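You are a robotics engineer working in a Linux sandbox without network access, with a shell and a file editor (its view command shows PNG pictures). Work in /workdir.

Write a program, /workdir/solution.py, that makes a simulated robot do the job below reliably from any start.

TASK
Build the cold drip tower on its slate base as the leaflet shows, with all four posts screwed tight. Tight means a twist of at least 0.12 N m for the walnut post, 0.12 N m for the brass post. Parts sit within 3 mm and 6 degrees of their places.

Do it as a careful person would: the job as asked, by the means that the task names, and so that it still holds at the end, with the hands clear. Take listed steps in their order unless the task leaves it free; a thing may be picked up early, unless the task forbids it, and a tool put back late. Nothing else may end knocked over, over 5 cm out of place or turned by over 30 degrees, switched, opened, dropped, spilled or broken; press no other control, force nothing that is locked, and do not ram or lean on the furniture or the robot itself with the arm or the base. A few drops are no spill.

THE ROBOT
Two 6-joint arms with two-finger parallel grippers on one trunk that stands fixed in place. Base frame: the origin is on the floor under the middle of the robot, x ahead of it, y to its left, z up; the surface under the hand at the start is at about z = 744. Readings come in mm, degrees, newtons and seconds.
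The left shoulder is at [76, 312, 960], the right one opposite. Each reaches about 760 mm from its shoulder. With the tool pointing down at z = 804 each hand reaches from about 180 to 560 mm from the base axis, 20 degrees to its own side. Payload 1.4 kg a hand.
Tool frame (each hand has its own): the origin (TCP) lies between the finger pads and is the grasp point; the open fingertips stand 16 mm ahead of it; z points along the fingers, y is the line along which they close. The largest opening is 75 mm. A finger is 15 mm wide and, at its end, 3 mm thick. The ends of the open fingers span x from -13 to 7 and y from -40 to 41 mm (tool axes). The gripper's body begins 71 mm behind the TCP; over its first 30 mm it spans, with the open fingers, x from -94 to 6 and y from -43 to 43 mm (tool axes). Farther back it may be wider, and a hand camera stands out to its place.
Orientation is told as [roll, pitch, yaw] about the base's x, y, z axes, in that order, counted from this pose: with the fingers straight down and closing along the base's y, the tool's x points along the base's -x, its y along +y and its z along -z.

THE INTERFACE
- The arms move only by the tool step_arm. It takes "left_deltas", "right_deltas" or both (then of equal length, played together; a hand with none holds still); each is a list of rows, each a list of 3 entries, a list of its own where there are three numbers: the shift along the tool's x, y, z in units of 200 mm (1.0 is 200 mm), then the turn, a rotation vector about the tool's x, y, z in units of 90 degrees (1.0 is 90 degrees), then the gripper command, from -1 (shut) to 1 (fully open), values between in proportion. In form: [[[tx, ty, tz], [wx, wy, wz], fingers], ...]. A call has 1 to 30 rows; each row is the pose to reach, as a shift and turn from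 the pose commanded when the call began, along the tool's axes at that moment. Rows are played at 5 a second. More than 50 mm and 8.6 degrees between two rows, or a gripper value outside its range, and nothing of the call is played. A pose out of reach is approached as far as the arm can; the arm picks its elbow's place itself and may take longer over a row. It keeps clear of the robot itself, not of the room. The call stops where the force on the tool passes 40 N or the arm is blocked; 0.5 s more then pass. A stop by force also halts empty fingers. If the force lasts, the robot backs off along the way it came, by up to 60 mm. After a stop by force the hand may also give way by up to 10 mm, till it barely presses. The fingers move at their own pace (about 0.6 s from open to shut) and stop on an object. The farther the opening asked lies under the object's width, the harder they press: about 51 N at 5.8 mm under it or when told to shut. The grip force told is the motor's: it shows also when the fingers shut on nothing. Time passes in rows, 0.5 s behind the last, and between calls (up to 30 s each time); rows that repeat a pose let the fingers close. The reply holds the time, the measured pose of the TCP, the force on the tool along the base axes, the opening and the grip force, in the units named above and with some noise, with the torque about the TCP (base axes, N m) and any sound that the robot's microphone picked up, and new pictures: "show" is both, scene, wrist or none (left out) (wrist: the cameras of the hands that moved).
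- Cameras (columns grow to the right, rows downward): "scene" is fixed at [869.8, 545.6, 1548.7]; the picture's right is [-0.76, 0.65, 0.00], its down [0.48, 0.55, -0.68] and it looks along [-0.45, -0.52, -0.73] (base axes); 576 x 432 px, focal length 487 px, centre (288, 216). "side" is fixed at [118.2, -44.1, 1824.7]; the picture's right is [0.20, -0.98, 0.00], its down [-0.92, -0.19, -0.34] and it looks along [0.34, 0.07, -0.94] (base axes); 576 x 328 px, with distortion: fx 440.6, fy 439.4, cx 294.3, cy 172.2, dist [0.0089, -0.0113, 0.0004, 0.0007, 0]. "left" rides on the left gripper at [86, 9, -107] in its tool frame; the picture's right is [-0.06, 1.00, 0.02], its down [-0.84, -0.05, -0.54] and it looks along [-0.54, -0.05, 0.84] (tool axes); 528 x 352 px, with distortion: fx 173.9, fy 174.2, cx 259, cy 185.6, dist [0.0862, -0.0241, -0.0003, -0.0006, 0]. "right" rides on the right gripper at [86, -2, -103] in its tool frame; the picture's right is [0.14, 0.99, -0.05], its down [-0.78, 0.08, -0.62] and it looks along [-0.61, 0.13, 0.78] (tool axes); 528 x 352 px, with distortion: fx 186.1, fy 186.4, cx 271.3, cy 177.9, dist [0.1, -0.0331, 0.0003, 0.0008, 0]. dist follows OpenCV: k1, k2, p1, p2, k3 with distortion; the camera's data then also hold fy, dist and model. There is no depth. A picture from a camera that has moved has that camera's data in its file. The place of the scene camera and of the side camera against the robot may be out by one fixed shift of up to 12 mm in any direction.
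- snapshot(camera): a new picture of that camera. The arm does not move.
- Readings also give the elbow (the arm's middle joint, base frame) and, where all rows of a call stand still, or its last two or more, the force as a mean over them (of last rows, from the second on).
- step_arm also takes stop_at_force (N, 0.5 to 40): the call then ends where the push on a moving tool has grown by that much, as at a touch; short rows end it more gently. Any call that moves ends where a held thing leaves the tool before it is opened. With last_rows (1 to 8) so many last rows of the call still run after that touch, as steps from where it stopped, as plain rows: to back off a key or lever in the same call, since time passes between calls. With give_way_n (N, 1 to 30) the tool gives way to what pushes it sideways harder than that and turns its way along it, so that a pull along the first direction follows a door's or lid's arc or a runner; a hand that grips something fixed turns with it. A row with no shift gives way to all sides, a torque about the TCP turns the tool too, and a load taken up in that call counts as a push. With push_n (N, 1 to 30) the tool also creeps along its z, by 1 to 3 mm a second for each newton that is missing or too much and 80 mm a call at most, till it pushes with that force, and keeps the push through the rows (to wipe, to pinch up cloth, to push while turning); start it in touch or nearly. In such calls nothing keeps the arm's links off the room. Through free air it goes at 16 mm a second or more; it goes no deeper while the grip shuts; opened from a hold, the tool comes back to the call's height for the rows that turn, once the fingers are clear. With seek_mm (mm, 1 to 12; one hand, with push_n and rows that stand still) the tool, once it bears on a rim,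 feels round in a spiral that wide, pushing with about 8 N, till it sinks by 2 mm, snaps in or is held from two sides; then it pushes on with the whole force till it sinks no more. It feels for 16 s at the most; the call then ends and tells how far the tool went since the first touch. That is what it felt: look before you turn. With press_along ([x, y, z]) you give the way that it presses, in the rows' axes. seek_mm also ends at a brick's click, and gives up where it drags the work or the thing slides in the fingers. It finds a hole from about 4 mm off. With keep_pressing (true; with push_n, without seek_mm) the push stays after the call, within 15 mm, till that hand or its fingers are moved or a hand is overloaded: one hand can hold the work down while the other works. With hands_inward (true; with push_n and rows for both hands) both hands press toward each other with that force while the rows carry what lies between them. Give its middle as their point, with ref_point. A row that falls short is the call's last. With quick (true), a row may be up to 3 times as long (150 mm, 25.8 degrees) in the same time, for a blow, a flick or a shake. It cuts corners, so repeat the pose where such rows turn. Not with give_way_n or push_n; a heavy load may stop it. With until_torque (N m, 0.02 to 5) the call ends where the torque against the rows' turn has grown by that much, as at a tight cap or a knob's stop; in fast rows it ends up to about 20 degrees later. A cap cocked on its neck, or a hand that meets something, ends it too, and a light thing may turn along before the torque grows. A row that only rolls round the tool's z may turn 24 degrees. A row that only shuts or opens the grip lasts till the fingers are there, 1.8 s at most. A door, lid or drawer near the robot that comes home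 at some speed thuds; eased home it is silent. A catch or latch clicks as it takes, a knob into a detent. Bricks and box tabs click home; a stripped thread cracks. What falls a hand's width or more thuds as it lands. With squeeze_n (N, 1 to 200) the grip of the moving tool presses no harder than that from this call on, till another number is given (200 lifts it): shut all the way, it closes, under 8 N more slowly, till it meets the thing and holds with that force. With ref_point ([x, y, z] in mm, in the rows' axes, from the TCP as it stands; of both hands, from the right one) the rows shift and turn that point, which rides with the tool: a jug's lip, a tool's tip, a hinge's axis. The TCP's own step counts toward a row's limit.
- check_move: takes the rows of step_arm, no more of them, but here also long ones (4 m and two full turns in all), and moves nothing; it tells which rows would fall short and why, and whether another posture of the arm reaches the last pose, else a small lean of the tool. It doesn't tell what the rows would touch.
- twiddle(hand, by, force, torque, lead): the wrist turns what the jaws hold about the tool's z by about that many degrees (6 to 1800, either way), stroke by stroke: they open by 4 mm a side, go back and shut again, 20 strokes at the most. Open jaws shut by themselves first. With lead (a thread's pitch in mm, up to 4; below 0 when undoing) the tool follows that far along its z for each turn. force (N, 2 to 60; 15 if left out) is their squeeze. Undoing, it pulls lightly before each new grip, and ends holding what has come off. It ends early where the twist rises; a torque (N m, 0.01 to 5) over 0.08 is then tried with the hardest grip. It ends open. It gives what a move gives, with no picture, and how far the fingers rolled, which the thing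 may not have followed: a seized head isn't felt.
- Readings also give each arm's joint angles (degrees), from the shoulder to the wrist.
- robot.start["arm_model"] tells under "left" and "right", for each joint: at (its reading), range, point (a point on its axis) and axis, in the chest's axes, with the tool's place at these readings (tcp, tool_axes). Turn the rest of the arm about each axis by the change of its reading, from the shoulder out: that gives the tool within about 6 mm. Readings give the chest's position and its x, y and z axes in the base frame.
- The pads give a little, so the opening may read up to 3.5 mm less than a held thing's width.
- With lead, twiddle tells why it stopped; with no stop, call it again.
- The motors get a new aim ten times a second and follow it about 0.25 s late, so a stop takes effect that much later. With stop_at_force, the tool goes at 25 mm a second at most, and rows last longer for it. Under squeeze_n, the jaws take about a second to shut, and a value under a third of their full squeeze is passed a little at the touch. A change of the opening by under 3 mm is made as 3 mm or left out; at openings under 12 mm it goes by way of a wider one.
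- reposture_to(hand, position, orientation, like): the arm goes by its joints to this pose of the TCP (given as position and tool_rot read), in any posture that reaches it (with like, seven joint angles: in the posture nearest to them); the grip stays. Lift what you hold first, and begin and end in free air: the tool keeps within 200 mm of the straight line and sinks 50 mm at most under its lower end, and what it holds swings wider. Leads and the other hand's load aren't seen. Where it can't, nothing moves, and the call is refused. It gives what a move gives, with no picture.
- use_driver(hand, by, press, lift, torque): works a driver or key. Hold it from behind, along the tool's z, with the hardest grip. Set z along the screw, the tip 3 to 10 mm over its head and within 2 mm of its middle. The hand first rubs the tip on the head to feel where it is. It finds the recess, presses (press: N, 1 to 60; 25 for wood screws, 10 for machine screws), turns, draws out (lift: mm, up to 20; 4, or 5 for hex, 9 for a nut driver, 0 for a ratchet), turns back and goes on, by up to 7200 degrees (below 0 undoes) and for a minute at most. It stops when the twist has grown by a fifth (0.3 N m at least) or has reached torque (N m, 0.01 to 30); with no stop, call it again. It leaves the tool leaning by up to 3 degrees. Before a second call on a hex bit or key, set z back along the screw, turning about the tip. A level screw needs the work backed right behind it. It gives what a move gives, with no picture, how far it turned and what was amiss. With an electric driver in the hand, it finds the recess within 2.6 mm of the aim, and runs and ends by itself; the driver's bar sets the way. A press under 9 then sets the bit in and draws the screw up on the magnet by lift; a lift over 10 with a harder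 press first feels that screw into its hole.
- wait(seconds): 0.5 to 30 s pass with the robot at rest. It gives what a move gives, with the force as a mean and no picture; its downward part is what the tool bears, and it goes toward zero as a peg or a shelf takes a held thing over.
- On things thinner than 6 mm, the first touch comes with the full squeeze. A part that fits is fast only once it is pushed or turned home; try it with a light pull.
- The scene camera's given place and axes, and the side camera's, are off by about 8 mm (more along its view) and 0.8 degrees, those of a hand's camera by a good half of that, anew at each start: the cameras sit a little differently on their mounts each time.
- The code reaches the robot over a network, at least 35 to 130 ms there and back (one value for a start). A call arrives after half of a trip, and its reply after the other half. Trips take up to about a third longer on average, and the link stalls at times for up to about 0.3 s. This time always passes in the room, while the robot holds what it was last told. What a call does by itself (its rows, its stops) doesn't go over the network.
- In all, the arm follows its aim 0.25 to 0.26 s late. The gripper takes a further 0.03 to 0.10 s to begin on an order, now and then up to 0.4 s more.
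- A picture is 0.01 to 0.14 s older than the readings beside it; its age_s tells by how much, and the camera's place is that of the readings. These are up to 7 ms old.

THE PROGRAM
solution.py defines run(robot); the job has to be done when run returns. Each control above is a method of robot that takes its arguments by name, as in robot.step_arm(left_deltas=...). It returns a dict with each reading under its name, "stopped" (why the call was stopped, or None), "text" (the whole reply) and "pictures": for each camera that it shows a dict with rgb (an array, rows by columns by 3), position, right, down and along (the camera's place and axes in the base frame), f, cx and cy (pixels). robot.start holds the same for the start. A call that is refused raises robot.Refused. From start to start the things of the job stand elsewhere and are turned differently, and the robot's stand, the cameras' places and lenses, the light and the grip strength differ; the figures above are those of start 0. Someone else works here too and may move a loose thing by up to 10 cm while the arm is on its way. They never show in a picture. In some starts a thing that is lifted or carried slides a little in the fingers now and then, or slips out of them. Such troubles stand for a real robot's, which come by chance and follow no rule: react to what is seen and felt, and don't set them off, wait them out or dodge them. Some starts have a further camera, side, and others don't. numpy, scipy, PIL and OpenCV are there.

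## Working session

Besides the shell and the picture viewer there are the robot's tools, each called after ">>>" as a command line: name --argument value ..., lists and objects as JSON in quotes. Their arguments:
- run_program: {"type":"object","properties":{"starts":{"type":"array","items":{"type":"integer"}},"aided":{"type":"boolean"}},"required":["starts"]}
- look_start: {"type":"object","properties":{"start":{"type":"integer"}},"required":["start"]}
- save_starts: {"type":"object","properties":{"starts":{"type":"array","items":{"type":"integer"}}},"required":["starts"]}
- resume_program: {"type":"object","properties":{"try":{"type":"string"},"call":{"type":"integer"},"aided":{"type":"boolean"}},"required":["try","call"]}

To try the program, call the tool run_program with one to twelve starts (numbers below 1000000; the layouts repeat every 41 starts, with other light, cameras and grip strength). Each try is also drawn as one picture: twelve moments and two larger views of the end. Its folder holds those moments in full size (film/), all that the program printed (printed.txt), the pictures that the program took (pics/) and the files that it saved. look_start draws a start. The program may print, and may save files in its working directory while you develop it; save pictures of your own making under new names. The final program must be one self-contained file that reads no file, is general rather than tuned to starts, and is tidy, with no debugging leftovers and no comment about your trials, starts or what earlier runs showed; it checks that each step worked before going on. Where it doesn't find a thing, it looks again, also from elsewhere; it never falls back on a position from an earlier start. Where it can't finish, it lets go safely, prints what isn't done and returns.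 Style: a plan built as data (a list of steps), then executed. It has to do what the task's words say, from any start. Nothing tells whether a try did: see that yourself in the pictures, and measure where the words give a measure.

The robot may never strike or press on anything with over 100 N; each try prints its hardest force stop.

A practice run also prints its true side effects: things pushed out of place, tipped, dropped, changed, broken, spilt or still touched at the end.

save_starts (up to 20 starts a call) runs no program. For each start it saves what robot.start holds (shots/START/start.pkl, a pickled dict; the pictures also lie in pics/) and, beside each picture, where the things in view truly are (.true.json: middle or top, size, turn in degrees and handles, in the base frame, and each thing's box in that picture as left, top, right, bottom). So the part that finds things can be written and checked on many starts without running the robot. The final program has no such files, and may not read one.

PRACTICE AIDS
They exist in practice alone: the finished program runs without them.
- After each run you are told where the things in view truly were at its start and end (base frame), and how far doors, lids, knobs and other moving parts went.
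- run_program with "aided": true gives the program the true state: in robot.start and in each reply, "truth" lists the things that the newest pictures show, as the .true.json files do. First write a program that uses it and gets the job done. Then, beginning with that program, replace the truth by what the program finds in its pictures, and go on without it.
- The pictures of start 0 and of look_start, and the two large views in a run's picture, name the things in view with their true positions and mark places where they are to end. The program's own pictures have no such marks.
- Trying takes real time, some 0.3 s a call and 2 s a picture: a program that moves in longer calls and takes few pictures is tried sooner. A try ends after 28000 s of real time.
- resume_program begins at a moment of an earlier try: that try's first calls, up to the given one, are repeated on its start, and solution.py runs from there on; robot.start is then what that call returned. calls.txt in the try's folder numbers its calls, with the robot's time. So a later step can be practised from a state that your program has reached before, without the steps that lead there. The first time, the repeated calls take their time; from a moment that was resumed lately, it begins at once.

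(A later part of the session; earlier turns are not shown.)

```bash
cd /workdir && cat src/g_plan.py src/h_looking.py src/i_building.py
```

```text
# -------------------------------------------------------------------- plan

@dataclass(frozen=True)
class Step:
    """Put a part on earlier ones, at x and z in their frames; the other heights are those of a Seat."""
    name: str
    shape: Shape
    on: list
    x: float
    z: float
    entry: float
    clear: float = 0.0
    drop: float = 0.0
    screwed: bool = False


GLASS_FLOOR = 16.0
PLAN = [
    Step("cork coaster", COASTER, ["base"], 0, BASE_TOP, 3.5, drop=4),
    Step("first walnut post", WALNUT_POST, ["base"], WALNUT_X, BASE_TOP, 11, drop=4, screwed=True),
    Step("second walnut post", WALNUT_POST, ["base"], -WALNUT_X, BASE_TOP, 11, drop=4, screwed=True),
    Step("glass server", SERVER, ["cork coaster"], 0, COASTER.height, 0),
    Step("long deck", LONG_DECK, ["first walnut post", "second walnut post"], 0, WALNUT_TOP, 10.5),
    Step("first brass post", BRASS_POST, ["long deck"], BRASS_X, DECK_TOP, 11, drop=4, screwed=True),
    Step("second brass post", BRASS_POST, ["long deck"], -BRASS_X, DECK_TOP, 11, drop=4, screwed=True),
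    Step("lower seat ring", RING, ["long deck"], 0, DECK_TOP - 7.5, 7.5, drop=5),
    Step("amber glass", AMBER_GLASS, ["lower seat ring"], 0, RING.height - 13.4, 13.4),
    Step("white filter", FILTER, ["amber glass"], 0, GLASS_FLOOR, AMBER_GLASS.height - GLASS_FLOOR, drop=3),
    Step("drip spreader", SPREADER, ["amber glass"], 0, AMBER_GLASS.height - 4.2, 4.2, drop=3),
    Step("short deck", SHORT_DECK, ["first brass post", "second brass post"], 0, BRASS_TOP, 23),
    Step("upper seat ring", RING, ["short deck"], 0, DECK_TOP - 7.5, 7.5, drop=5),
    Step("blue glass", BLUE_GLASS, ["upper seat ring"], 0, RING.height - 13.4, 13.4),
    Step("drip nozzle", NOZZLE, ["blue glass"], 0, GLASS_FLOOR - 27, 27, BLUE_GLASS.height - GLASS_FLOOR + 27, drop=17),
    Step("walnut cover", COVER, ["blue glass"], 0, BLUE_GLASS.height - 4.5, 4.5),
    Step("first finial", FINIAL, ["first brass post"], 0, BRASS_TOP + DECK_TOP, 11, drop=3),
    Step("second finial", FINIAL, ["second brass post"], 0, BRASS_TOP + DECK_TOP, 11, drop=3),
]
# ----------------------------------------------------------------- looking

# Places in free air from which the left hand surveys the table: x, y, z, azimuth and tilt.
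LOOKOUTS = [(270, 440, 945, 0, 0), (400, 450, 940, -20, 5), (490, 400, 940, -60, 10), (480, 260, 940, 0, 20),
            (520, 330, 940, 60, 15), (370, 250, 940, 40, 0), (260, 250, 940, 0, -5), (260, 60, 940, -10, 0),
            (380, 60, 940, -70, 0), (470, 100, 940, 40, 10), (520, 60, 1000, -30, 45), (450, 150, 1080, -50, 40)]
REST = (260, 460, 1000, 30, 0)
LEAST_SHARE, GONE_SHARE = 0.5, 0.3
NEAR = 140.0


def lookout(hand, x, y, z, azimuth, tilt):
    return tool_pose((x, y * SIDE[hand], z), azimuth * SIDE[hand], tilt)


class Watcher:
    """Brings the hand cameras to where they see something, and keeps the world model true."""

    def __init__(self, world, arms, planner):
        self.world, self.arms, self.planner = world, arms, planner
        self.least_share = LEAST_SHARE
        self.forgotten = []

    def route(self, hand, pose):
        return self.planner.route(hand, backward(self.world.stands[hand], pose))

    def go(self, hand, pose):
        corners = self.route(hand, pose) or self.route(hand, pose)
        if not corners:
            raise Failed(f"no free way was found for the {hand} arm")
        self.arms.travel(hand, corners)

    def park(self, hand):
        rest = lookout(hand, *REST)
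        if norm(twist_between(self.arms.tool(hand), rest)) > 45:
            self.go(hand, rest)
        if self.arms.openings[hand] < FULL_OPENING and hand in self.free_hands():
            self.arms.grip(hand, FULL_OPENING)

    def free_hands(self):
        return [hand for hand in SIDE if all(thing.holder != hand for thing in self.world.things)]

    def middle(self, thing):
        return placed(self.world.pose_of(thing, self.arms.postures), EZ * thing.shape.height * self.world.scale / 2)

    def survey(self, shapes):
        views = []
        for hand in sorted(SIDE, key=lambda hand: -self.arms.tool(hand)[2, 3]):
            tool = self.arms.tool(hand)
            self.arms.glide(hand, raised(tool, max(0, 960 - tool[2, 3])), lookout(hand, *REST), step=30)
        for hand, place in product(SIDE, LOOKOUTS + [REST]):
            try:
                self.arms.glide(hand, lookout(hand, *place), step=35)
            except Failed:
                self.arms.resume(hand)
            views.append(self.arms.look(hand))
        survey(self.world, views, shapes)
        self.world.covariance *= 4

    def watch(self, hand, target, eyes, steepness, lowest=75, other_way=()):
        """Bring a camera to see the target, clear of the other hand's way; returns whether that was possible."""
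        other = OTHER[hand]
        joints = [self.arms.joints(other)] + [backward(self.world.stands[other], pose) for pose in other_way]
        other_arm = self.planner.balls_at(other, np.array(joints)).reshape(-1, 4)
        for _ in range(3):
            viewpoint = self.planner.viewpoint(hand, target, other_arm, eyes, steepness, lowest)
            corners = viewpoint is not None and self.planner.route(hand, viewpoint)
            if corners:
                self.arms.travel(hand, corners)
                return True
        return False

    def observe(self, hands, wanted):
        """Take pictures and fit the wanted things and their neighbours; returns the shown shares."""
        things = [t for t in self.world.things if t in wanted
                  or norm((self.middle(t) - self.middle(wanted[0]))[:2]) < NEAR + t.shape.radius]
        return track(self.world, [self.arms.look(hand) for hand in hands], things, wanted, self.least_share)

    def expect(self, hands, wanted):
        """The same, but the wanted things have to be there."""
        shares = self.observe(hands, wanted)
        for thing in wanted:
            if shares.get(thing, 1) < self.least_share - (0.15 if thing.holder or thing.parent else 0):
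                raise Missed(thing)

    def look_around(self, where):
        views, target = [], np.r_[where[:2], self.world.table + 30]
        for hand in self.free_hands():
            if where[1] * SIDE[hand] > -200 or len(self.free_hands()) == 1:
                for steepness in (75, 45, 60, 45):
                    if self.watch(hand, target, [view.eye for view in views], steepness, lowest=170):
                        views.append(self.arms.look(hand))
                self.park(hand)
        return views

    def look_everywhere(self):
        views = []
        for hand in self.free_hands():
            for place in LOOKOUTS + self.planner.random.uniform(-1, 1, (len(LOOKOUTS), 5)) * (30, 60, 10, 30, 5):
                joints = backward(self.world.stands[hand], lookout(hand, *place))
                if (self.planner.room(hand, joints) > 3
                        and self.planner.clearance(hand, joints, self.planner.tool_balls(hand)) > 1.5 * TRAVEL_GAP):
                    self.go(hand, lookout(hand, *place))
                    views.append(self.arms.look(hand))
            self.park(hand)
        return views

    def forget(self, thing):
        """Take a thing out of the world; a place that has misled twice is passed over from then on."""
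        self.world.things.remove(thing)
        ghost = Thing(thing.shape, self.world.pose_of(thing, self.arms.postures), thing.slot)
        if any(t.shape is ghost.shape and norm((t.pose - ghost.pose)[:3, 3]) < 12 for t in self.forgotten):
            self.world.phantoms.append(ghost)
        self.forgotten.append(ghost)

    def seek(self, shapes, where=None):
        """Look for parts around a place, or all over the table."""
        for hand in self.free_hands():
            self.park(hand)
        views = self.look_everywhere() if where is None else self.look_around(where)
        if views and shapes == [BASE]:
            find_base_again(Finder(self.world, views))
        elif views:
            find_parts(Finder(self.world, views), shapes, where)

    def inspect(self, thing, hand, eyes, loose):
        """Whether a part is where it is believed to be; it and its loose neighbours are sought anew if not."""
        where, shares = self.middle(thing), {}
        for looker, steepness in ((hand, 45), (hand, 70), (OTHER[hand], 45)):
            self.park(OTHER[looker])
            if self.watch(looker, where, eyes, steepness, lowest=100):
                shares = self.observe([looker], [thing])
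                eyes = [self.arms.views[looker].eye]
            if thing in shares and not GONE_SHARE < shares[thing] < self.least_share:
                break
        there = shares.get(thing, 0) >= self.least_share
        gone = [t for t in loose if (not there if t is thing else shares.get(t, 1) < GONE_SHARE)]
        for other in gone:
            self.forget(other)
        if gone:
            self.seek([other.shape for other in gone], where)
        return there
# ---------------------------------------------------------------- building

ATTEMPTS = 9
FEELING = [0.4, 0.9, 1.4, 1.4, 2.0, 2.0]
MOST_TURNS = 7
LIGHT_SQUEEZE, FIRM_SQUEEZE = 17, 42
TIGHT_TWIST = 0.16


class Builder:
    """Carries out the steps of the plan."""

    def __init__(self, robot):
        self.world = World(robot.start)
        self.arms = Arms(robot, self.world)
        self.planner = Planner(self.world, self.arms)
        self.watcher = Watcher(self.world, self.arms, self.planner)
        self.built = {}
        self.grasp = None

    def begin(self):
        self.watcher.survey([step.shape for step in PLAN])
        self.built["base"] = base = self.world.base
        if base.pose[0, 0] < 0:
            base.pose = base.pose @ turn(EZ, 180)

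    def carry_out(self, step):
        """Do one step; each failure is followed by a fresh and somewhat different attempt."""
        failures = []
        for _ in range(ATTEMPTS):
            self.planner.whim = min(len(failures), 4)
            self.watcher.least_share = LEAST_SHARE - 0.03 * min(len(failures), 5)
            try:
                if failures:
                    self.recover(failures)
                if step.name not in self.built:
                    self.bring(step)
                if step.name in self.built:
                    if step.screwed:
                        self.screw(step)
                    return
            except Failed as failure:
                failures.append(failure)
        raise failures[-1] if failures else Failed(f"no hand can bring the {step.name} to its place")

    def seat_of(self, step):
        scale = self.world.scale
        return Seat([self.built[name] for name in step.on], shift(np.array([step.x, 0, step.z]) * scale),
                    step.entry * scale, step.clear * scale, step.drop)

    def loose(self):
        return [t for t in self.world.things if t.shape in GRIPS and t not in self.built.values()]

    def misfit(self, thing, seat):
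        """How far a thing is beside and above a seat, and by what angle it is askew."""
        pose = inverse(self.world.goal(seat)) @ self.world.pose_of(thing, self.arms.postures)
        offset = rotated(self.world.goal(seat), pose[:3, 3])
        turned = 0 if thing.shape.round else abs((heading(pose[:, 0]) + 90) % 180 - 90)
        return norm(offset[:2]), offset[2], max(lean(pose), turned)

    def is_seated(self, thing, seat, proud=0.0):
        beside, above, askew = self.misfit(thing, seat)
        return beside < 2.3 and -4 < above < 2.5 + proud and askew < 4.5

    def bring(self, step):
        """Carry the step's part to its seat, or to a resting place on the way."""
        seat = self.seat_of(step)
        spares = [self.seat_of(later) for later in PLAN[PLAN.index(step) + 1:][:1] if later.shape is step.shape]
        grasp = self.grasp or self.choose(step.shape, seat, spares)
        thing, proud = grasp.thing, step.drop if step.screwed else 0
        if not self.grasp and not self.is_seated(thing, seat, proud):
            self.pick(grasp)
        if self.grasp:
            self.put(thing, grasp.seat)
        if self.is_seated(thing, seat, proud):
            self.built[step.name] = thing
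            self.attach(thing, seat, self.misfit(thing, seat)[1], (0.6, 0.6, 0.8, 0.2, 0.2, 0.4))
        elif grasp.seat.supports == seat.supports and norm((grasp.seat.pose - seat.pose)[:3, 3]) < 5:
            raise Failed(f"the {step.name} does not sit in its place")

    def choose(self, shape, seat, spares):
        """A grasp of a loose part of this shape that has just been seen from nearby."""
        for _ in range(4):
            things = [t for t in self.loose() if t.shape is shape]
            if not things:
                self.watcher.seek([shape])
                if all(t.shape is not shape for t in self.loose()):
                    self.world.phantoms = []
                    break
                continue
            grasp = max((self.planner.grasp(t, seat, spares) for t in things),
                        key=lambda grasp: grasp.merit + 100 * bool(grasp.thing.seat))
            eye = (self.world.pose_of(grasp.thing) @ grasp.way[0] @ self.world.mounts[grasp.hand])[:3, 3]
            if self.watcher.inspect(grasp.thing, grasp.hand, [eye], self.loose()):
                return self.planner.grasp(grasp.thing, seat, spares)
        raise Failed(f"the {shape.name} was not found")

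    def pick(self, grasp):
        world, arms, thing, hand, grip = self.world, self.arms, grasp.thing, grasp.hand, grasp.grip
        if not np.isfinite(grasp.merit):
            raise Failed(f"no hand can take the {thing.shape.name} to its place")

        def stance(back=0.0):
            return backed(world.pose_of(thing) @ grasp.way[0], back)

        self.watcher.park(OTHER[hand])
        arms.grip(hand, grip.opening(world.scale, PICK_SPARE))
        self.watcher.go(hand, stance(BACK))
        self.watcher.expect([hand], [thing])
        arms.glide(hand, stance(BACK - 12), stance(16))
        arms.settle(hand, stance(16), learning=0.5)
        self.watcher.expect([hand], [thing])
        for _ in range(3):
            arms.settle(hand, stance())
            if norm((stance() - arms.tool(hand))[:3, 3]) < 2.2:
                break
        width = arms.grip(hand, 0, squeeze_n=grip.squeeze)
        if abs(width - grip.width * world.scale) > 4:
            raise Failed(f"the fingers did not close on the {thing.shape.name}")
        miss = twist_between(np.eye(4), inverse(arms.tool(hand)) @ stance()) * (1, 0, 1, 0, 1, 0)
        way, held = world.pose_of(thing) @ grasp.way, twisted(np.eye(4), miss) @ inverse(grasp.way[0])
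        spread = (1.5, 1.2, 1.5, 4, 2, 3) if grip.aside else (1.5, 0.6, 1.5, 1, 2.5, 1)
        world.reset(thing, held, spread, shift(EZ * grip.bite - held[:3, 3]), holder=hand)
        self.grasp = grasp
        arms.glide(hand, *way[1:], step=5)
        self.check_grip()
        self.watcher.expect([hand], [thing])

    def is_gripping(self):
        return self.arms.postures[self.grasp.hand].opening > self.grasp.grip.width * self.world.scale - 5

    def check_grip(self):
        if not self.is_gripping():
            raise Failed(f"the {self.grasp.thing.shape.name} slipped out of the fingers")

    def tool_for(self, thing, near, goal):
        """The tool's pose that brings the held thing to the goal, turned as little as may be from `near`."""
        pose = aligned(near @ thing.pose, goal[:3, 2])
        if not thing.shape.round:
            pose = goal @ turn(EZ, 180 * (pose[:3, 0] @ goal[:3, 0] < 0))
        return shift(goal[:3, 3] - pose[:3, 3]) @ pose @ inverse(thing.pose)

    def arrive(self, hand, seat, way):
        """Bring the hand to the start of its way in, and the other hand to watch; returns those that can see."""
        world, watcher, other = self.world, self.watcher, OTHER[hand]
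        start = inverse(world.goal(seat)) @ way[0]

        def watch():
            return watcher.watch(other, raised(world.goal(seat), seat.entry + 8)[:3, 3],
                                 [(way[-2] @ world.mounts[hand])[:3, 3]], 25,
                                 other_way=[*way, raised(way[0], 15), backed(way[-1], BACK)])

        watching = watch()
        if watching:
            watcher.expect([other], seat.supports)
        if not watching or watcher.route(hand, world.goal(seat) @ start) is None:
            watcher.park(other)
            watching = False
        watcher.go(hand, world.goal(seat) @ start)
        return [hand, other] if watching or watch() else [hand]

    def put(self, thing, seat):
        """Lower the held thing into a seat under the eyes of both cameras, and let go."""
        world, arms, watcher, hand = self.world, self.arms, self.watcher, thing.holder
        way = self.planner.way_in(thing, seat)
        if way is None:
            raise Failed(f"the {thing.shape.name} cannot be put down the way it is held")

        def tool(height):
            return self.tool_for(thing, way[-1], raised(world.goal(seat), height))

        def look():
            self.check_grip()
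            watcher.expect(hands, [thing] + seat.supports)
            return self.misfit(thing, seat)

        hands = self.arrive(hand, seat, way)
        world.loosen(thing.slot, (1.5, 0.2, 1.5, 0.5, 2, 0.5), shift(-thing.pose[:3, 3]))
        look()
        if seat.clear:
            way = way @ inverse(way[-1]) @ tool(seat.drop)
            arms.settle(hand, way[0], learning=0.6)
            look()
            arms.glide(hand, *way[1:-2])
        arms.settle(hand, tool(seat.entry + 10), learning=0.7)
        look()
        for circling in FEELING:
            for learning in (0.4, 0.25):
                arms.settle(hand, tool(seat.entry + 6), learning)
                if look()[0] < 0.7:
                    break
            arms.lower(hand, tool(seat.entry + 3), 9, circling * (seat.entry > seat.drop))
            beside, above, _ = look()
            if above < seat.entry - 3 or (seat.entry < 5.5 and beside < 1.3 and above < max(2.5, 1.5 * seat.drop)):
                break
        else:
            raise Failed(f"the {thing.shape.name} did not go into its place")
        for extra in (3, 3, 3, 4, 6, 9):
            if above < 2 or (above < seat.drop + 1.5 and seat.drop > 3.5):
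                break
            arms.lower(hand, tool(above), min(18, above + extra - seat.drop * (seat.drop > 8)))
            above = look()[1]
        self.let_go(thing, seat, above)
        arms.glide(hand, backed(arms.tool(hand), BACK), step=6)
        watcher.expect(hands, [thing])

    def attach(self, thing, seat, height, spread):
        """Note that a thing stands at this height over a seat."""
        parent = seat.supports[0] if len(seat.supports) == 1 else seat.supports[0].parent
        pose = raised(self.world.goal(seat), height)
        self.world.reset(thing, inverse(self.world.pose_of(parent)) @ pose, spread, parent=parent)

    def let_go(self, thing, seat, above):
        hand = thing.holder
        self.arms.grip(hand, self.planner.widest_opening(thing))
        self.arms.droops[hand], self.grasp = DROOP, None
        self.attach(thing, seat, min(max(above, 0), 6) / 2, (1.5, 1.5, 2.5, 2, 2, 1))
        thing.seat = seat

    def screw(self, step):
        """Run a post down in light strokes, each begun with a firm twist, until that twist meets resistance."""
        world, arms, post = self.world, self.arms, self.built[step.name]
        opening = GRIPS[post.shape][0].opening(world.scale, 22)
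        hand, holds = self.planner.sweep(post, opening)

        def stroke():
            return shift(world.pose_of(post)[:3, 3]) @ holds

        def look():
            world.loosen(post.slot, (0, 0, 0.8, 0, 0, 0))
            world.loosen(world.base.slot, 2 * LOOSE_DRIFT)
            self.watcher.expect([hand], [post, post.parent])

        def twist():
            arms.follow(hand, stroke()[[1, 2, 2]])
            return arms.reply[hand + "_torque"][2]

        self.watcher.park(OTHER[hand])
        self.watcher.go(hand, backed(stroke()[0], BACK))
        arms.grip(hand, opening)
        look()
        idle = []
        for _ in range(3):
            arms.glide(hand, stroke()[0])
            idle.append(twist())
        arms.glide(hand, stroke()[0])
        tight, turned = 0, 0
        while tight < 2 and turned < MOST_TURNS * 360:
            look()
            arms.grip(hand, 0, squeeze_n=FIRM_SQUEEZE)
            tight = tight + 1 if twist() - np.mean(idle) > TIGHT_TWIST else 0
            if not tight:
                arms.grip(hand, 0, squeeze_n=LIGHT_SQUEEZE)
                arms.follow(hand, stroke()[3:])
            arms.grip(hand, opening)
            back = stroke()[:2 if tight else -1][::-1]
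            arms.follow(hand, back)
            turned += STROKE_STEP * len(back)
        arms.glide(hand, backed(stroke()[0], BACK))
        look()
        if self.watcher.watch(hand, self.watcher.middle(post), [arms.views[hand].eye], 20):
            look()
        if tight < 2 or not self.is_seated(post, self.seat_of(step)):
            raise Failed(f"the {step.name} did not come tight")

    def recover(self, failures):
        """Bring the hands into free air after a failure, and look for what has been lost."""
        world, arms, watcher, failure = self.world, self.arms, self.watcher, failures[-1]
        lost = None
        if self.grasp:
            thing, hand, seat = self.grasp.thing, self.grasp.hand, self.grasp.seat
            arms.grip(hand, 0)
            if not self.is_gripping():
                if self.misfit(thing, seat)[0] < 10:
                    self.attach(thing, seat, 0, (3, 3, 3, 4, 4, 2))
                    thing.seat = seat
                else:
                    lost = thing.shape, watcher.middle(thing)
                    world.things.remove(thing)
                arms.droops[hand], self.grasp = DROOP, None
        for hand in SIDE:
            self.withdraw(hand)
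        if lost:
            watcher.seek([lost[0]], lost[1])
        elif isinstance(failure, Missed) and failure.thing in self.built.values():
            if self.grasp:
                watcher.park(self.grasp.hand)
            watcher.seek([BASE], world.base.pose[:3, 3])
        elif self.grasp and len(failures) % 2 == 0:
            self.set_down()

    def withdraw(self, hand):
        arms, planner = self.arms, self.planner
        empty = hand in self.watcher.free_hands()
        if empty and arms.openings[hand] == 0:
            arms.grip(hand, min(FULL_OPENING, arms.postures[hand].opening + RELEASE_SPARE))
        if planner.clearance(hand, arms.joints(hand), planner.tool_balls(hand)) < 8:
            poses = backed(arms.tool(hand), np.linspace(BACK, 8, 7)) if empty else raised(arms.tool(hand), np.linspace(LIFT, 5, 5))
            poses = poses[planner.room(hand, backward(self.world.stands[hand], poses)) > 1]
            if len(poses):
                arms.glide(hand, poses[0], step=6)
        arms.resume(hand)

    def set_down(self):
        """Put the held thing on any free place."""
        thing = self.grasp.thing
        for lying in (False, True):
            for seat in self.planner.resting_places(thing, lying):
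                if self.planner.way_in(thing, seat) is not None:
                    self.grasp.seat = seat
                    return self.put(thing, seat)
        raise Failed(f"no place was found to set the {thing.shape.name} down")

    def finish(self):
        """Leave the hands empty and clear of the work."""
        for _ in range(3):
            try:
                for hand in SIDE:
                    self.withdraw(hand)
                if self.grasp and self.is_gripping():
                    self.set_down()
                for hand in SIDE:
                    self.watcher.park(hand)
                return
            except Failed as failure:
                print(f"While clearing the hands: {failure}.")


def run(robot):
    builder, steps = Builder(robot), list(PLAN)
    try:
        builder.begin()
        while steps:
            builder.carry_out(steps[0])
            steps.pop(0)
    except Failed as failure:
        print(f"Stopped, because {failure}. Not done: {', '.join(step.name for step in steps)}.")
    if builder.built:
        builder.finish()
```

```bash
cd /workdir && cat src/c_vision.py
```

```text
# ---------------------------------------------------------------- pictures

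ROBOT_SOLIDS = np.array([block((-160, -430, 790), (160, 430, 860)), block((-100, -110, 0), (100, 110, 790)),
                         block((-60, -60, 0), (60, 60, 1800))]
                        + [prism(0, *profile) @ inverse(stand) for stand in STANDS.values()
                           for profile in (((56, -100), (66, 30)), ((66, 30), (36, 130)))])
ROBOT_SHADE = ROBOT_SOLIDS[:3] - (0, 0, 0, 8)


@dataclass
class Posture:
    """An arm's readings, and what turns them into true joint angles."""
    joints: np.ndarray
    opening: float
    terms: np.ndarray
    slack: np.ndarray


def error_terms(joints, command):
    """What each joint's error is made of: an offset, sag and play under its load, and backlash."""
    load = gravity_torques(joints)
    terms = [np.ones(6), load, np.tanh(load / 0.05), np.tanh((command - joints) / 0.4)]
    return np.hstack([np.diag(term) for term in terms])


def posture_of(hand, reply, command):
    joints = read_joints(hand, reply)
    return Posture(joints, reply[hand + "_gripper_width"], error_terms(joints, command), np.zeros(6))


TERM_SPREAD = np.array([[0.6, 0.9, 1.0, 3.0, 2.0, 2.5], [0.01, 0.07, 0.13, 0.45, 0.6, 0.5],
                        [0.01, 0.1, 0.1, 0.2, 0.2, 0.1], [0.2, 0.05, 0.05, 0.1, 0.15, 0.2]]).ravel()
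MOUNT_SPREAD = np.array([2.7, 2.7, 5.3, 0.3, 0.3, 0.3])
STAND_SPREAD = np.array([10.0, 3.5, 4.5, 0.25, 0.4, 0.1])
STAND_PITCH = -0.75
QUIRK_SPREAD = np.array([0.12, 0.15, 0.15, 0.22, 0.22, 0.22])
SLACK_SPREAD = np.array([0.05, 0.04, 0.04, 0.07, 0.07, 0.08])


class View:
    """A picture from a hand camera, with the postures of both arms at that time."""

    def __init__(self, hand, picture, postures):
        self.hand, self.postures, self.posture = hand, postures, postures[hand]
        self.rgb = np.asarray(picture["rgb"], np.uint8)
        self.smooth = cv2.GaussianBlur(self.rgb.astype(np.float32), (0, 0), 0.6)
        self.size = np.array(self.rgb.shape[1::-1])
        self.focus = np.array([picture["f"], picture.get("fy", picture["f"])])
        self.centre = np.array([picture["cx"], picture["cy"]]) - 0.5
        self.lens = np.array(picture.get("dist", np.zeros(5)), float)
        r2 = np.linspace(0, 3, 100) ** 2
        rising = 1 + 3 * self.lens[0] * r2 + 5 * self.lens[1] * r2 ** 2 > 0.5
        self.field = r2[np.cumprod(rising) > 0][-1]
        self.pose = np.eye(4)
        self.free = np.ones(self.rgb.shape[:2], np.uint8)

    @property
    def eye(self):
        return self.pose[:3, 3]

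    def project(self, points):
        """Pixels of the points, and whether they fall inside the picture."""
        local = (points - self.eye) @ self.pose[:3, :3]
        depth = np.maximum(local[..., 2], 1e-3)
        x, y = local[..., 0] / depth, local[..., 1] / depth
        r2 = x * x + y * y
        ahead = r2 < self.field
        r2 = np.minimum(r2, self.field)
        k1, k2, p1, p2 = self.lens[:4]
        gain = 1 + r2 * (k1 + k2 * r2) + 2 * (p1 * y + p2 * x) * ahead
        pixels = np.stack([x * gain + p2 * r2, y * gain + p1 * r2], axis=-1) * self.focus + self.centre
        return pixels, ahead & np.all((pixels > 2) & (pixels < self.size - 3), axis=-1)

    def rays(self, pixels):
        """Directions of the pixels in the camera's frame."""
        flat = ((pixels - self.centre) / self.focus).reshape(-1, 1, 2)
        flat = cv2.undistortPointsIter(flat, np.eye(3), self.lens, None, None, (3, 30, 1e-7))
        return unit(np.c_[flat[:, 0], np.ones(len(flat))])

    def lookup(self, image, pixels):
        index = np.clip(np.rint(pixels), 0, self.size - 1).astype(int)
        return image[index[..., 1], index[..., 0]]

    def sees(self, points):
        pixels, inside = self.project(points)
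        return pixels, inside & (self.lookup(self.free, pixels) > 0)

    def colours(self, pixels):
        spots = pixels.reshape(len(pixels), -1, 2).astype(np.float32)
        found = cv2.remap(self.smooth, spots, None, cv2.INTER_CUBIC, borderMode=cv2.BORDER_REPLICATE)
        return found.reshape(pixels.shape[:-1] + (3,))

    def mask_gripper(self, tool, margin):
        self.free[:] = 1
        for corners in gripper_hulls(self.posture.opening):
            pixels = np.clip(self.project(placed(tool, corners))[0], -3000, 3000)
            cv2.fillConvexPoly(self.free, cv2.convexHull(np.rint(pixels).astype(np.int32)), 0)
        self.free = cv2.erode(self.free, np.ones((2 * margin + 1,) * 2, np.uint8))

    def trace(self, samples):
        """Edge samples in the picture: pixels, outward normals, length per mm, and trust."""
        points = samples[..., 0, :]
        pixels = self.project(points)[0]
        along, first, second = ((self.project(points + 0.1 * samples[..., k, :])[0] - pixels) * 10
                                for k in (1, 2, 3))
        normals = unit(along)[..., ::-1] * (1, -1)
        first, second = np.sum(first * normals, axis=-1), np.sum(second * normals, axis=-1)
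        normals *= np.where(first + second > 0, -1, 1)[..., None]
        border = first * second > 0
        narrow = np.minimum(np.abs(first), np.abs(second))
        broad = np.maximum(np.abs(first), np.abs(second))
        trust = np.where(border, np.clip(broad / 4, 0.2, 1), 0.6 * np.clip(narrow - 3, 0, 1))
        return pixels, normals, norm(along), trust, border


def agreement(offsets, strengths, moved, width):
    """How well each of the edges found agrees with an outline that is moved by so many pixels."""
    return strengths * np.exp(-0.5 * ((offsets - moved[..., None]) / width) ** 2)


class Sighting:
    """The edges that a view shows near the expected outline of one thing."""

    PEAKS = 4
    NOISE = 0.55

    def __init__(self, view, samples, spacing, origin, links, covariance, least_reach):
        pixels, normals, stretch, trust, border = view.trace(samples)
        keep = trust > 0.1
        self.pixels, self.normals, self.points = pixels[keep], normals[keep], samples[keep, 0]
        self.border = border[keep]
        self.trust = (trust * np.minimum(stretch * spacing / 2.5, 1))[keep]
        gradient = np.stack([np.sum((view.project(self.points + 0.1 * axis)[0] - self.pixels) * self.normals, axis=1)
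                             for axis in np.eye(3)], axis=1) * 10
        arms = self.points - origin
        self.slopes = np.c_[gradient, np.cross(arms, gradient) * RAD, np.sum(arms * gradient, axis=1) / 100,
                            self.normals, self.border]
        self.view, self.links = view, links
        own = self.slopes[:, :7]
        doubt = np.sqrt(np.sum(own @ (links @ covariance @ links.T) * own, axis=1))
        self.doubt = max(np.percentile(doubt, 80) if keep.any() else 0, least_reach)
        self.moved = np.zeros(len(own))
        self.looseness = 0.2 + 0.3 * min(self.doubt, 3)
        self.support = 0.0

    def search(self):
        """Find the strongest edges across the outline."""
        reach = min(np.ceil(2.5 * self.doubt + 2), 14)
        steps = np.arange(-reach - 1, reach + 1.1, 0.5)
        sideways = self.normals[:, ::-1] * (1, -1)
        grid = (self.pixels[:, None, None] + self.normals[:, None, None] * steps[:, None, None]
                + sideways[:, None, None] * np.array([-1.2, 0, 1.2])[:, None])
        strip = self.view.colours(grid)
        line = strip.mean(axis=2)
        rise = norm(line[:, 2:] - line[:, :-2])
        slant = norm(strip[:, 1:-1, 2] - strip[:, 1:-1, 0]) / 2.4
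        before, here, after = rise[:, :-2], rise[:, 1:-1], rise[:, 2:]
        strength = here ** 2 / (here ** 2 + 16) / (1 + (2.2 * slant[:, 1:-1] / (here + 1)) ** 4)
        strength *= here / (cv2.dilate(rise, np.ones((1, 13), np.uint8))[:, 1:-1] + 1e-6)
        strength *= (here > before) & (here >= after)
        place = steps[2:-2] + 0.25 * (after - before) / np.maximum(2 * here - before - after, 1e-6)
        best = np.argsort(-strength, axis=1)[:, :self.PEAKS]
        self.strengths = np.take_along_axis(strength, best, axis=1)
        self.offsets = np.clip(np.take_along_axis(place, best, axis=1), -20, 20)

    def _matches(self, moved, width):
        return agreement(self.offsets, self.strengths, moved, width)

    def equations(self, width):
        """Normal equations for the state, with this picture's own small shift and blur taken out."""
        matches = self._matches(self.moved, width)
        total = matches.sum(axis=1) + 1e-9
        aims = np.sum(matches * self.offsets, axis=1) / total
        weighted = self.slopes.T * (self.trust * total / (total + 0.15) / self.NOISE ** 2)
        matrix, vector = weighted @ self.slopes, weighted @ aims
        own = matrix[7:, 7:] + np.diag(np.array([self.looseness, self.looseness, 0.15]) ** -2)
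        self.own = np.linalg.solve(own, np.c_[matrix[7:, :7], vector[7:]])
        reduced = np.c_[matrix[:7, :7], vector[:7]] - matrix[:7, 7:] @ self.own
        return reduced[:, :7], reduced[:, 7]

    def follow(self, step):
        change = self.links @ step
        own = self.own[:, 7] - self.own[:, :7] @ change
        self.moved = self.slopes @ np.r_[change, own]
        self.looseness = np.sqrt(0.12 ** 2 + 0.35 * own[:2] @ own[:2])
        matches = self._matches(self.slopes[:, :7] @ change, 0.9).max(axis=1)
        weights = self.trust * np.where(self.border, 1, 0.3)
        self.support = np.minimum(1.5 * matches, 1) @ weights / weights.sum()


# ------------------------------------------------------------- world model

HELD_DRIFT = np.array([0.4, 0.25, 0.4, 0.2, 0.4, 0.2])
BUILT_DRIFT = np.array([0.12, 0.12, 0.08, 0.03, 0.03, 0.05])
LOOSE_DRIFT = np.array([0.5, 0.5, 0.02, 0.005, 0.005, 0.3])


@dataclass(eq=False)
class Thing:
    """A part; its pose is in the frame of the hand that holds it, or of the thing it is built on."""
    shape: Shape
    pose: np.ndarray
    slot: slice
    holder: str = None
    parent: "Thing" = None
    seat: "Seat" = None


@dataclass
class Seat:
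    """Where a part is to stand: a pose on each of its supports.

    The part enters its fit at the height `entry` over that place, is free of
    everything at `clear`, and may be let go at `drop`.
    """
    supports: list
    pose: np.ndarray
    entry: float = 0.0
    clear: float = 0.0
    drop: float = 0.0


class World:
    """One joint estimate of the arms' errors, the cameras' mounts, the parts' scale and poses.

    What the error terms leave unexplained is an arm's quirk, which holds only near the posture of its last picture.
    """

    ARM = len(TERM_SPREAD)
    SCALE = 0

    def __init__(self, start):
        self.scale = 1.0
        self.base = self.top = self.bare = self.clutter = self.pegs = None
        self.things, self.phantoms = [], []
        self.greys = {}
        self.covariance = np.array([[2.5 ** 2]])
        self.errors, self.stands, self.mounts = {}, {}, {}
        self.quirks, self.anchors = dict.fromkeys(SIDE, np.zeros(6)), dict.fromkeys(SIDE, JOINT_LOW)
        self.error_slots, self.quirk_slots, self.stand_slots, self.mount_slots = {}, {}, {}, {}
        for hand in SIDE:
            picture = start["pictures"][hand]
            camera = shift(picture["position"])
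            axes = np.transpose([picture["right"], picture["down"], picture["along"]])
            camera[:3, :3] = Rotation.from_matrix(axes).as_matrix()
            self.mounts[hand] = inverse(read_pose(hand, start)) @ camera
            self.errors[hand] = np.zeros(self.ARM)
            self.stands[hand] = STANDS[hand] @ turn(EY, STAND_PITCH)
            self.error_slots[hand] = self._new_slot(TERM_SPREAD)
            self.quirk_slots[hand] = self._new_slot(QUIRK_SPREAD)
            self.stand_slots[hand] = self._new_slot(STAND_SPREAD)
            self.mount_slots[hand] = self._new_slot(MOUNT_SPREAD, attitude_of(self.mounts[hand]))

    @property
    def table(self):
        return self.base.pose[2, 3]

    def _new_slot(self, spread, axes=np.eye(4)):
        slot = slice(len(self.covariance), len(self.covariance) + len(spread))
        self.covariance = np.pad(self.covariance, (0, len(spread)))
        self.loosen(slot, spread, axes)
        return slot

    def loosen(self, slot, spread, axes=np.eye(4)):
        """Add doubt to a slot; for a pose, along and about the axes of a frame set off from its origin."""
        turning = np.eye(len(spread))
        if len(spread) == 6:
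            turning = twist_transfer(axes[:3, 3], np.zeros(3)) @ np.kron(np.eye(2), axes[:3, :3])
        self.covariance[slot, slot] += turning @ np.diag(np.square(spread)) @ turning.T

    def add(self, shape, pose, spread):
        self.things.append(Thing(shape, pose, self._new_slot(spread)))
        return self.things[-1]

    def reset(self, thing, pose, spread, axes=np.eye(4), holder=None, parent=None):
        thing.pose, thing.holder, thing.parent, thing.seat = pose, holder, parent, None
        self.covariance[thing.slot] = 0
        self.covariance[:, thing.slot] = 0
        self.loosen(thing.slot, spread, axes)

    def familiarity(self, hand, joints):
        return np.exp(-(norm(joints - self.anchors[hand]) / 35) ** 2)

    def drift(self, things, postures):
        """Allow for what may have changed since the last pictures."""
        for hand, posture in postures.items():
            kept, slot = 0.995 * self.familiarity(hand, posture.joints), self.quirk_slots[hand]
            self.quirks[hand], self.anchors[hand] = kept * self.quirks[hand], posture.joints
            self.covariance[slot] *= kept
            self.covariance[:, slot] *= kept
            self.loosen(slot, np.sqrt(1 - kept ** 2) * QUIRK_SPREAD)
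            self.loosen(self.error_slots[hand], 0.01 * TERM_SPREAD)
        for thing in things:
            self.loosen(thing.slot, HELD_DRIFT if thing.holder else BUILT_DRIFT if thing.parent else LOOSE_DRIFT)

    def offsets(self, hand, joints, terms):
        """How much the true joint angles exceed these readings."""
        return terms @ self.errors[hand] + self.familiarity(hand, joints) * self.quirks[hand]

    def true_joints(self, hand, posture):
        return posture.joints + self.offsets(hand, posture.joints, posture.terms) + posture.slack

    def frames(self, hand, posture):
        return link_frames(self.stands[hand], self.true_joints(hand, posture))

    def tool(self, hand, posture):
        return self.frames(hand, posture)[6]

    def carrier(self, thing, postures=None):
        """The frame in which a thing's pose is kept."""
        if thing.holder:
            return self.tool(thing.holder, postures[thing.holder])
        return self.pose_of(thing.parent, postures) if thing.parent else np.eye(4)

    def pose_of(self, thing, postures=None):
        return self.carrier(thing, postures) @ thing.pose

    def goal(self, seat):
        """The pose of a seat; between two supports it lies along their line."""
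        poses = [self.pose_of(support) @ seat.pose for support in seat.supports]
        if len(poses) == 1:
            return aligned(poses[0], rotated(aligned(self.pose_of(seat.supports[0]), EZ), seat.pose[:3, 2]))
        return shift(np.mean(poses, axis=0)[:3, 3]) @ turn(EZ, heading((poses[0] - poses[1])[:3, 3]))

    def solids(self, shape, pose):
        return shape.solids * (1, 1, 1, self.scale) @ inverse(pose)

    def aim(self, view, margin=2):
        """Set the view's camera pose and gripper mask from the present estimate."""
        tool = self.tool(view.hand, view.posture)
        view.pose = tool @ self.mounts[view.hand]
        view.mask_gripper(tool, margin)

    def outline(self, shape, poses, eye, stride):
        """Edge samples of a shape at each pose, in the base frame."""
        eyes = np.einsum("nij,ni->nj", poses[:, :3, :3], eye - poses[:, :3, 3]) / self.scale
        samples, seen = shape.outline(eyes, stride)
        samples = rotated(poses[:, None], samples) * self.scale
        samples[:, :, 0] += poses[:, None, :3, 3]
        return samples, seen

    def behind_other_arm(self, view, points):
        hand = OTHER[view.hand]
        posture = view.postures[hand]
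        balls = arm_balls(self.frames(hand, posture), hand_balls(posture.opening, self.mounts[hand]))
        centres, spots = balls[:, :3] - view.eye, points - view.eye
        along = unit(spots) @ centres.T
        crossed = norm(centres) ** 2 - along ** 2 < (balls[:, 3] + 3) ** 2
        return np.any(crossed & (along > 0) & (along < norm(spots)[..., None] + 3), axis=-1)


class Adjustment:
    """Least-squares update of the world model from a set of views."""

    DRAWS = np.r_[np.zeros((1, 6)), np.random.default_rng(0).normal(size=(600, 6))]

    def __init__(self, world, views):
        self.world, self.views = world, views
        postures = {id(p): (hand, p) for view in views for hand, p in view.postures.items()
                    if hand == view.hand or any(t.holder == hand for t in world.things)}.values()
        self.postures = [posture for _, posture in postures]
        self.known = len(world.covariance)
        self.covariance = np.pad(world.covariance, (0, 6 * len(postures)))
        self.covariance[self.known:, self.known:] = np.diag(np.ravel(
            [SLACK_SPREAD ** 2 + (1 - world.familiarity(hand, p.joints) ** 2) * QUIRK_SPREAD ** 2 for hand, p in postures]))
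        self.prior = self.information = np.linalg.inv(self.covariance)
        self.gone = np.concatenate([np.zeros(self.known)] + [p.slack for p in self.postures])
        self.before = [(world, name, copy(getattr(world, name)))
                       for name in ("scale", "errors", "quirks", "stands", "mounts", "covariance")]
        self.before += [(t, "pose", t.pose) for t in world.things] + [(p, "slack", p.slack) for p in self.postures]

    def undo(self):
        for owner, name, value in self.before:
            setattr(owner, name, copy(value))

    def _slack_slot(self, posture):
        first = self.known + 6 * [id(p) for p in self.postures].index(id(posture))
        return slice(first, first + 6)

    def tool_links(self, hand, posture):
        """How the tool twists about the base's origin as the state changes."""
        frames = self.world.frames(hand, posture)
        slope = twist_transfer(frames[6, :3, 3], np.zeros(3)) @ jacobian(frames)
        links = self.rider_links(np.eye(4), self.world.stands[hand], self.world.stand_slots[hand])
        links[:, self.world.error_slots[hand]] = slope @ posture.terms
        links[:, self.world.quirk_slots[hand]] = slope * self.world.familiarity(hand, posture.joints)
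        links[:, self._slack_slot(posture)] = slope
        return links

    def rider_links(self, tool, pose, slot):
        """The same for something whose pose is kept in the tool's frame."""
        links = np.zeros((6, len(self.gone)))
        links[:, slot] = twist_transfer((tool @ pose)[:3, 3], np.zeros(3)) @ np.kron(np.eye(2), tool[:3, :3])
        return links

    def thing_links(self, thing, postures):
        links = self.rider_links(self.world.carrier(thing, postures), thing.pose, thing.slot)
        if thing.holder:
            return links + self.tool_links(thing.holder, postures[thing.holder])
        return links + self.thing_links(thing.parent, postures) if thing.parent else links

    def mount_links(self, view):
        world = self.world
        return self.rider_links(world.tool(view.hand, view.posture), world.mounts[view.hand],
                                world.mount_slots[view.hand])

    def solve(self, terms):
        """The step of the state that best meets the (links, matrix, vector) terms."""
        matrix, vector = self.prior.copy(), -self.prior @ self.gone
        for links, own_matrix, own_vector in terms:
            used = np.flatnonzero(links.any(axis=0))
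            links = links[:, used]
            matrix[np.ix_(used, used)] += links.T @ own_matrix @ links
            vector[used] += links.T @ own_vector
        self.information = matrix
        return np.linalg.solve(matrix, vector)

    def apply(self, step):
        world = self.world
        self.gone += step
        world.scale *= 1 + step[world.SCALE] / 100
        for hand in SIDE:
            world.errors[hand] = world.errors[hand] + step[world.error_slots[hand]]
            world.quirks[hand] = world.quirks[hand] + step[world.quirk_slots[hand]]
            world.stands[hand] = twisted(world.stands[hand], step[world.stand_slots[hand]])
            world.mounts[hand] = twisted(world.mounts[hand], step[world.mount_slots[hand]])
        for thing in world.things:
            thing.pose = twisted(thing.pose, step[thing.slot])
        for posture in self.postures:
            posture.slack = posture.slack + step[self._slack_slot(posture)]
        self.covariance = np.linalg.inv(self.information)
        known = self.covariance[:self.known, :self.known]
        world.covariance = (known + known.T) / 2
        for view in self.views:
            world.aim(view)

    def _sighting(self, view, samples, spacing, origin, links, scaled, least_reach):
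        links = np.r_[twist_transfer(np.zeros(3), origin) @ links, np.zeros((1, len(self.gone)))]
        links[6, self.world.SCALE] = scaled
        sighting = Sighting(view, samples, spacing, origin, links, self.covariance, least_reach)
        if sighting.trust.sum() < 3:
            return None
        sighting.search()
        return sighting

    def _finger_sightings(self, view, least_reach):
        tool = self.world.tool(view.hand, view.posture)
        samples = rotated(tool, finger_edges(view.posture.opening))
        samples[:, 0] += tool[:3, 3]
        samples = samples[view.project(samples[:, 0])[1]]
        yield None, self._sighting(view, samples, EDGE_STEP, tool[:3, 3], -self.mount_links(view), 0, least_reach)

    def _thing_sightings(self, view, things, least_reach):
        world = self.world
        camera_links = self.tool_links(view.hand, view.posture) + self.mount_links(view)
        poses = {thing: world.pose_of(thing, view.postures) for thing in world.things}
        middles = {t: placed(poses[t], EZ * t.shape.height / 2) - view.eye for t in world.things}
        sizes = {t: np.arcsin(min(1, 1.1 * np.hypot(t.shape.radius, t.shape.height / 2) / norm(middles[t])))
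                 for t in world.things}
        for thing in things:
            pose, distance = poses[thing], norm(middles[thing])
            if distance > 3.4 * view.focus[0] + 100 or middles[thing] @ view.pose[:3, 2] < -thing.shape.radius / 2:
                continue
            stride = max(1, int(2.0 * distance / view.focus[0] / EDGE_STEP))
            samples, seen = world.outline(thing.shape, pose[None], view.eye, stride)
            samples = samples[seen & view.sees(samples[:, :, 0])[1]]
            if len(samples) < 4:
                continue
            blockers = [world.solids(t.shape, poses[t]) for t in world.things
                        if t is not thing and not t.shape.clear
                        and unit(middles[t]) @ unit(middles[thing]) > np.cos(sizes[t] + sizes[thing])]
            samples = samples[~hidden(np.concatenate(blockers + [ROBOT_SHADE]), samples[:, 0], view.eye, 0.8)
                              & ~world.behind_other_arm(view, samples[:, 0])]
            links = self.thing_links(thing, view.postures) - camera_links
            yield thing, self._sighting(view, samples, EDGE_STEP * stride, pose[:3, 3], links, 1, least_reach)

    def _guess(self, sightings):
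        """Move outlines together to the best of many states that are drawn from the present doubt."""
        if all(sighting.doubt < 0.7 for sighting in sightings):
            return
        slopes, trust, offsets, strengths = map(np.concatenate, zip(
            *[(s.slopes[:, :7] @ s.links, s.trust, s.offsets, s.strengths) for s in sightings]))
        used = np.flatnonzero(slopes.any(axis=0))
        motions = slopes[:, used] @ np.linalg.cholesky(self.covariance[np.ix_(used, used)] + 1e-7 * np.eye(len(used)))
        powers, modes = np.linalg.eigh(motions.T * trust @ motions / trust.sum())
        motions, sizes = motions @ modes[:, -6:], np.sqrt(np.maximum(powers[-6:], 1e-6))
        chosen = np.searchsorted(np.cumsum(trust), np.linspace(0.005, 0.995, 100) * trust.sum())
        best = np.zeros((1, 6))
        for pixels, count, width in ((6, 600, 1.2), (1.0, 40, 0.9), (0.4, 30, 0.7)):
            spread = np.minimum(1.4 * sizes ** 2 / (sizes ** 2 + 0.2), pixels / sizes)
            draws = (best[:, None] + spread * self.DRAWS[:count]).reshape(-1, 6)
            fit = agreement(offsets[chosen], strengths[chosen], draws @ motions[chosen].T, width).max(axis=-1).mean(axis=-1)
            best = draws[np.argsort(0.006 * norm(draws) ** 2 - fit)[:8]]
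        for sighting, moved in zip(sightings, np.split(motions @ best[0], np.cumsum([len(s.trust) for s in sightings]))):
            sighting.moved = moved

    def fit_edges(self, things, steady=(), fingers=False, rounds=2):
        """Fit the outlines of the things, the steady ones as one scene; returns the sightings of each."""
        found = []
        for view in self.views:
            self.world.aim(view)
        for count in range(rounds):
            least_reach = 0.3 if count else 0.6
            found = [pair for view in self.views for pair in self._thing_sightings(view, things, least_reach)]
            if fingers:
                found += [pair for view in self.views for pair in self._finger_sightings(view, least_reach)]
            found = [(thing, sighting) for thing, sighting in found if sighting]
            for group in ([[s for thing, s in found if thing in steady and s.view is view] for view in self.views]
                          + [[s] for thing, s in found if thing not in steady]):
                self._guess(group)
            for width in (1.0, 0.7, 0.6) if count else (1.4, 1.2, 1.0, 0.8, 0.7):
                step = self.solve((s.links, *s.equations(width)) for _, s in found)
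                for _, sighting in found:
                    sighting.follow(step)
            self.apply(step)
        return {thing: [s for t, s in found if t is thing] for thing in things + [None]}

    def fit_features(self, matches):
        """Make matched picture features agree with the cameras' poses."""
        for width in (0.08, 0.05, 0.03, 0.015, 0.008, 0.005, 0.003, 0.003):
            links = {view: twist_transfer(np.zeros(3), view.eye)
                     @ (self.tool_links(view.hand, view.posture) + self.mount_links(view)) for view in self.views}
            terms = []
            for first, second, a, b in matches:
                a, b, line = rotated(first.pose, a), rotated(second.pose, b), first.eye - second.eye
                normal = np.cross(a, b)
                turn_a, turn_b = np.cross(a, np.cross(b, line)), np.cross(b, np.cross(line, a))
                size = np.hypot(norm(turn_a), norm(turn_b))
                miss = normal @ line / size
                normal -= np.outer(normal @ unit(line), unit(line))
                slopes = np.c_[normal, turn_a * RAD, -normal, turn_b * RAD] / size[:, None]
                weighted = slopes.T / (1 + (miss / width) ** 2) ** 2 / max(width, 0.012) ** 2
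                terms.append((np.r_[links[first], links[second]], weighted @ slopes, -weighted @ miss))
            self.apply(self.solve(terms))


def match_features(world, views):
    """Pairs of views with the rays of the features that both show."""
    detector = cv2.SIFT_create(900, contrastThreshold=0.012, enable_precise_upscale=True)
    features = {}
    for view in views:
        world.aim(view, margin=8)
        keys, codes = detector.detectAndCompute(cv2.cvtColor(view.rgb, cv2.COLOR_RGB2GRAY), view.free)
        if len(keys) > 10:
            rays = view.rays(np.array([key.pt for key in keys]))
            spots = placed(view.pose, rays * 2000)
            keep = view.project(spots)[1] & ~world.behind_other_arm(view, spots)
            if keep.sum() > 10:
                features[view] = rays[keep], np.sqrt(codes / codes.sum(axis=1, keepdims=True))[keep]
    matches = []
    for first, second in combinations(features, 2):
        likeness = features[first][1] @ features[second][1].T
        partner = likeness.argmax(axis=1)
        gaps = 1 + np.partition(-likeness, 1, axis=1)[:, :2]
        good = (gaps[:, 0] < 0.6 * gaps[:, 1]) & (likeness.argmax(axis=0)[partner] == np.arange(len(partner)))
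        if good.sum() >= 10 and norm(first.eye - second.eye) > 30:
            matches.append((first, second, features[first][0][good], features[second][0][partner[good]]))
    return matches


def fit_mount(world, views):
    """Locate a camera on its hand by the fingers, which stand still while the background blurs."""
    view = copy(views[0])
    view.smooth = np.mean([other.smooth for other in views], axis=0)
    view.pose = world.mounts[view.hand]
    samples = finger_edges(view.posture.opening)
    across = 1.5 * view.trace(samples)[1]
    span = np.arange(-10, 11)
    shifts = rotated(view.pose, list(product(span, span, 2 * span)))
    pixels, inside = view.project(samples[:, 0] - shifts[:, None])
    rise = np.log((view.colours(pixels + across).sum(axis=-1) + 60) / (view.colours(pixels - across).sum(axis=-1) + 60))
    adjustment = Adjustment(world, [view])
    step = np.zeros(len(adjustment.gone))
    step[world.mount_slots[view.hand]][:3] = shifts[np.argmax(np.sum(rise * inside, axis=1))]
    adjustment.apply(step)
    return adjustment.fit_edges([], fingers=True, rounds=4)[None][0].support
```

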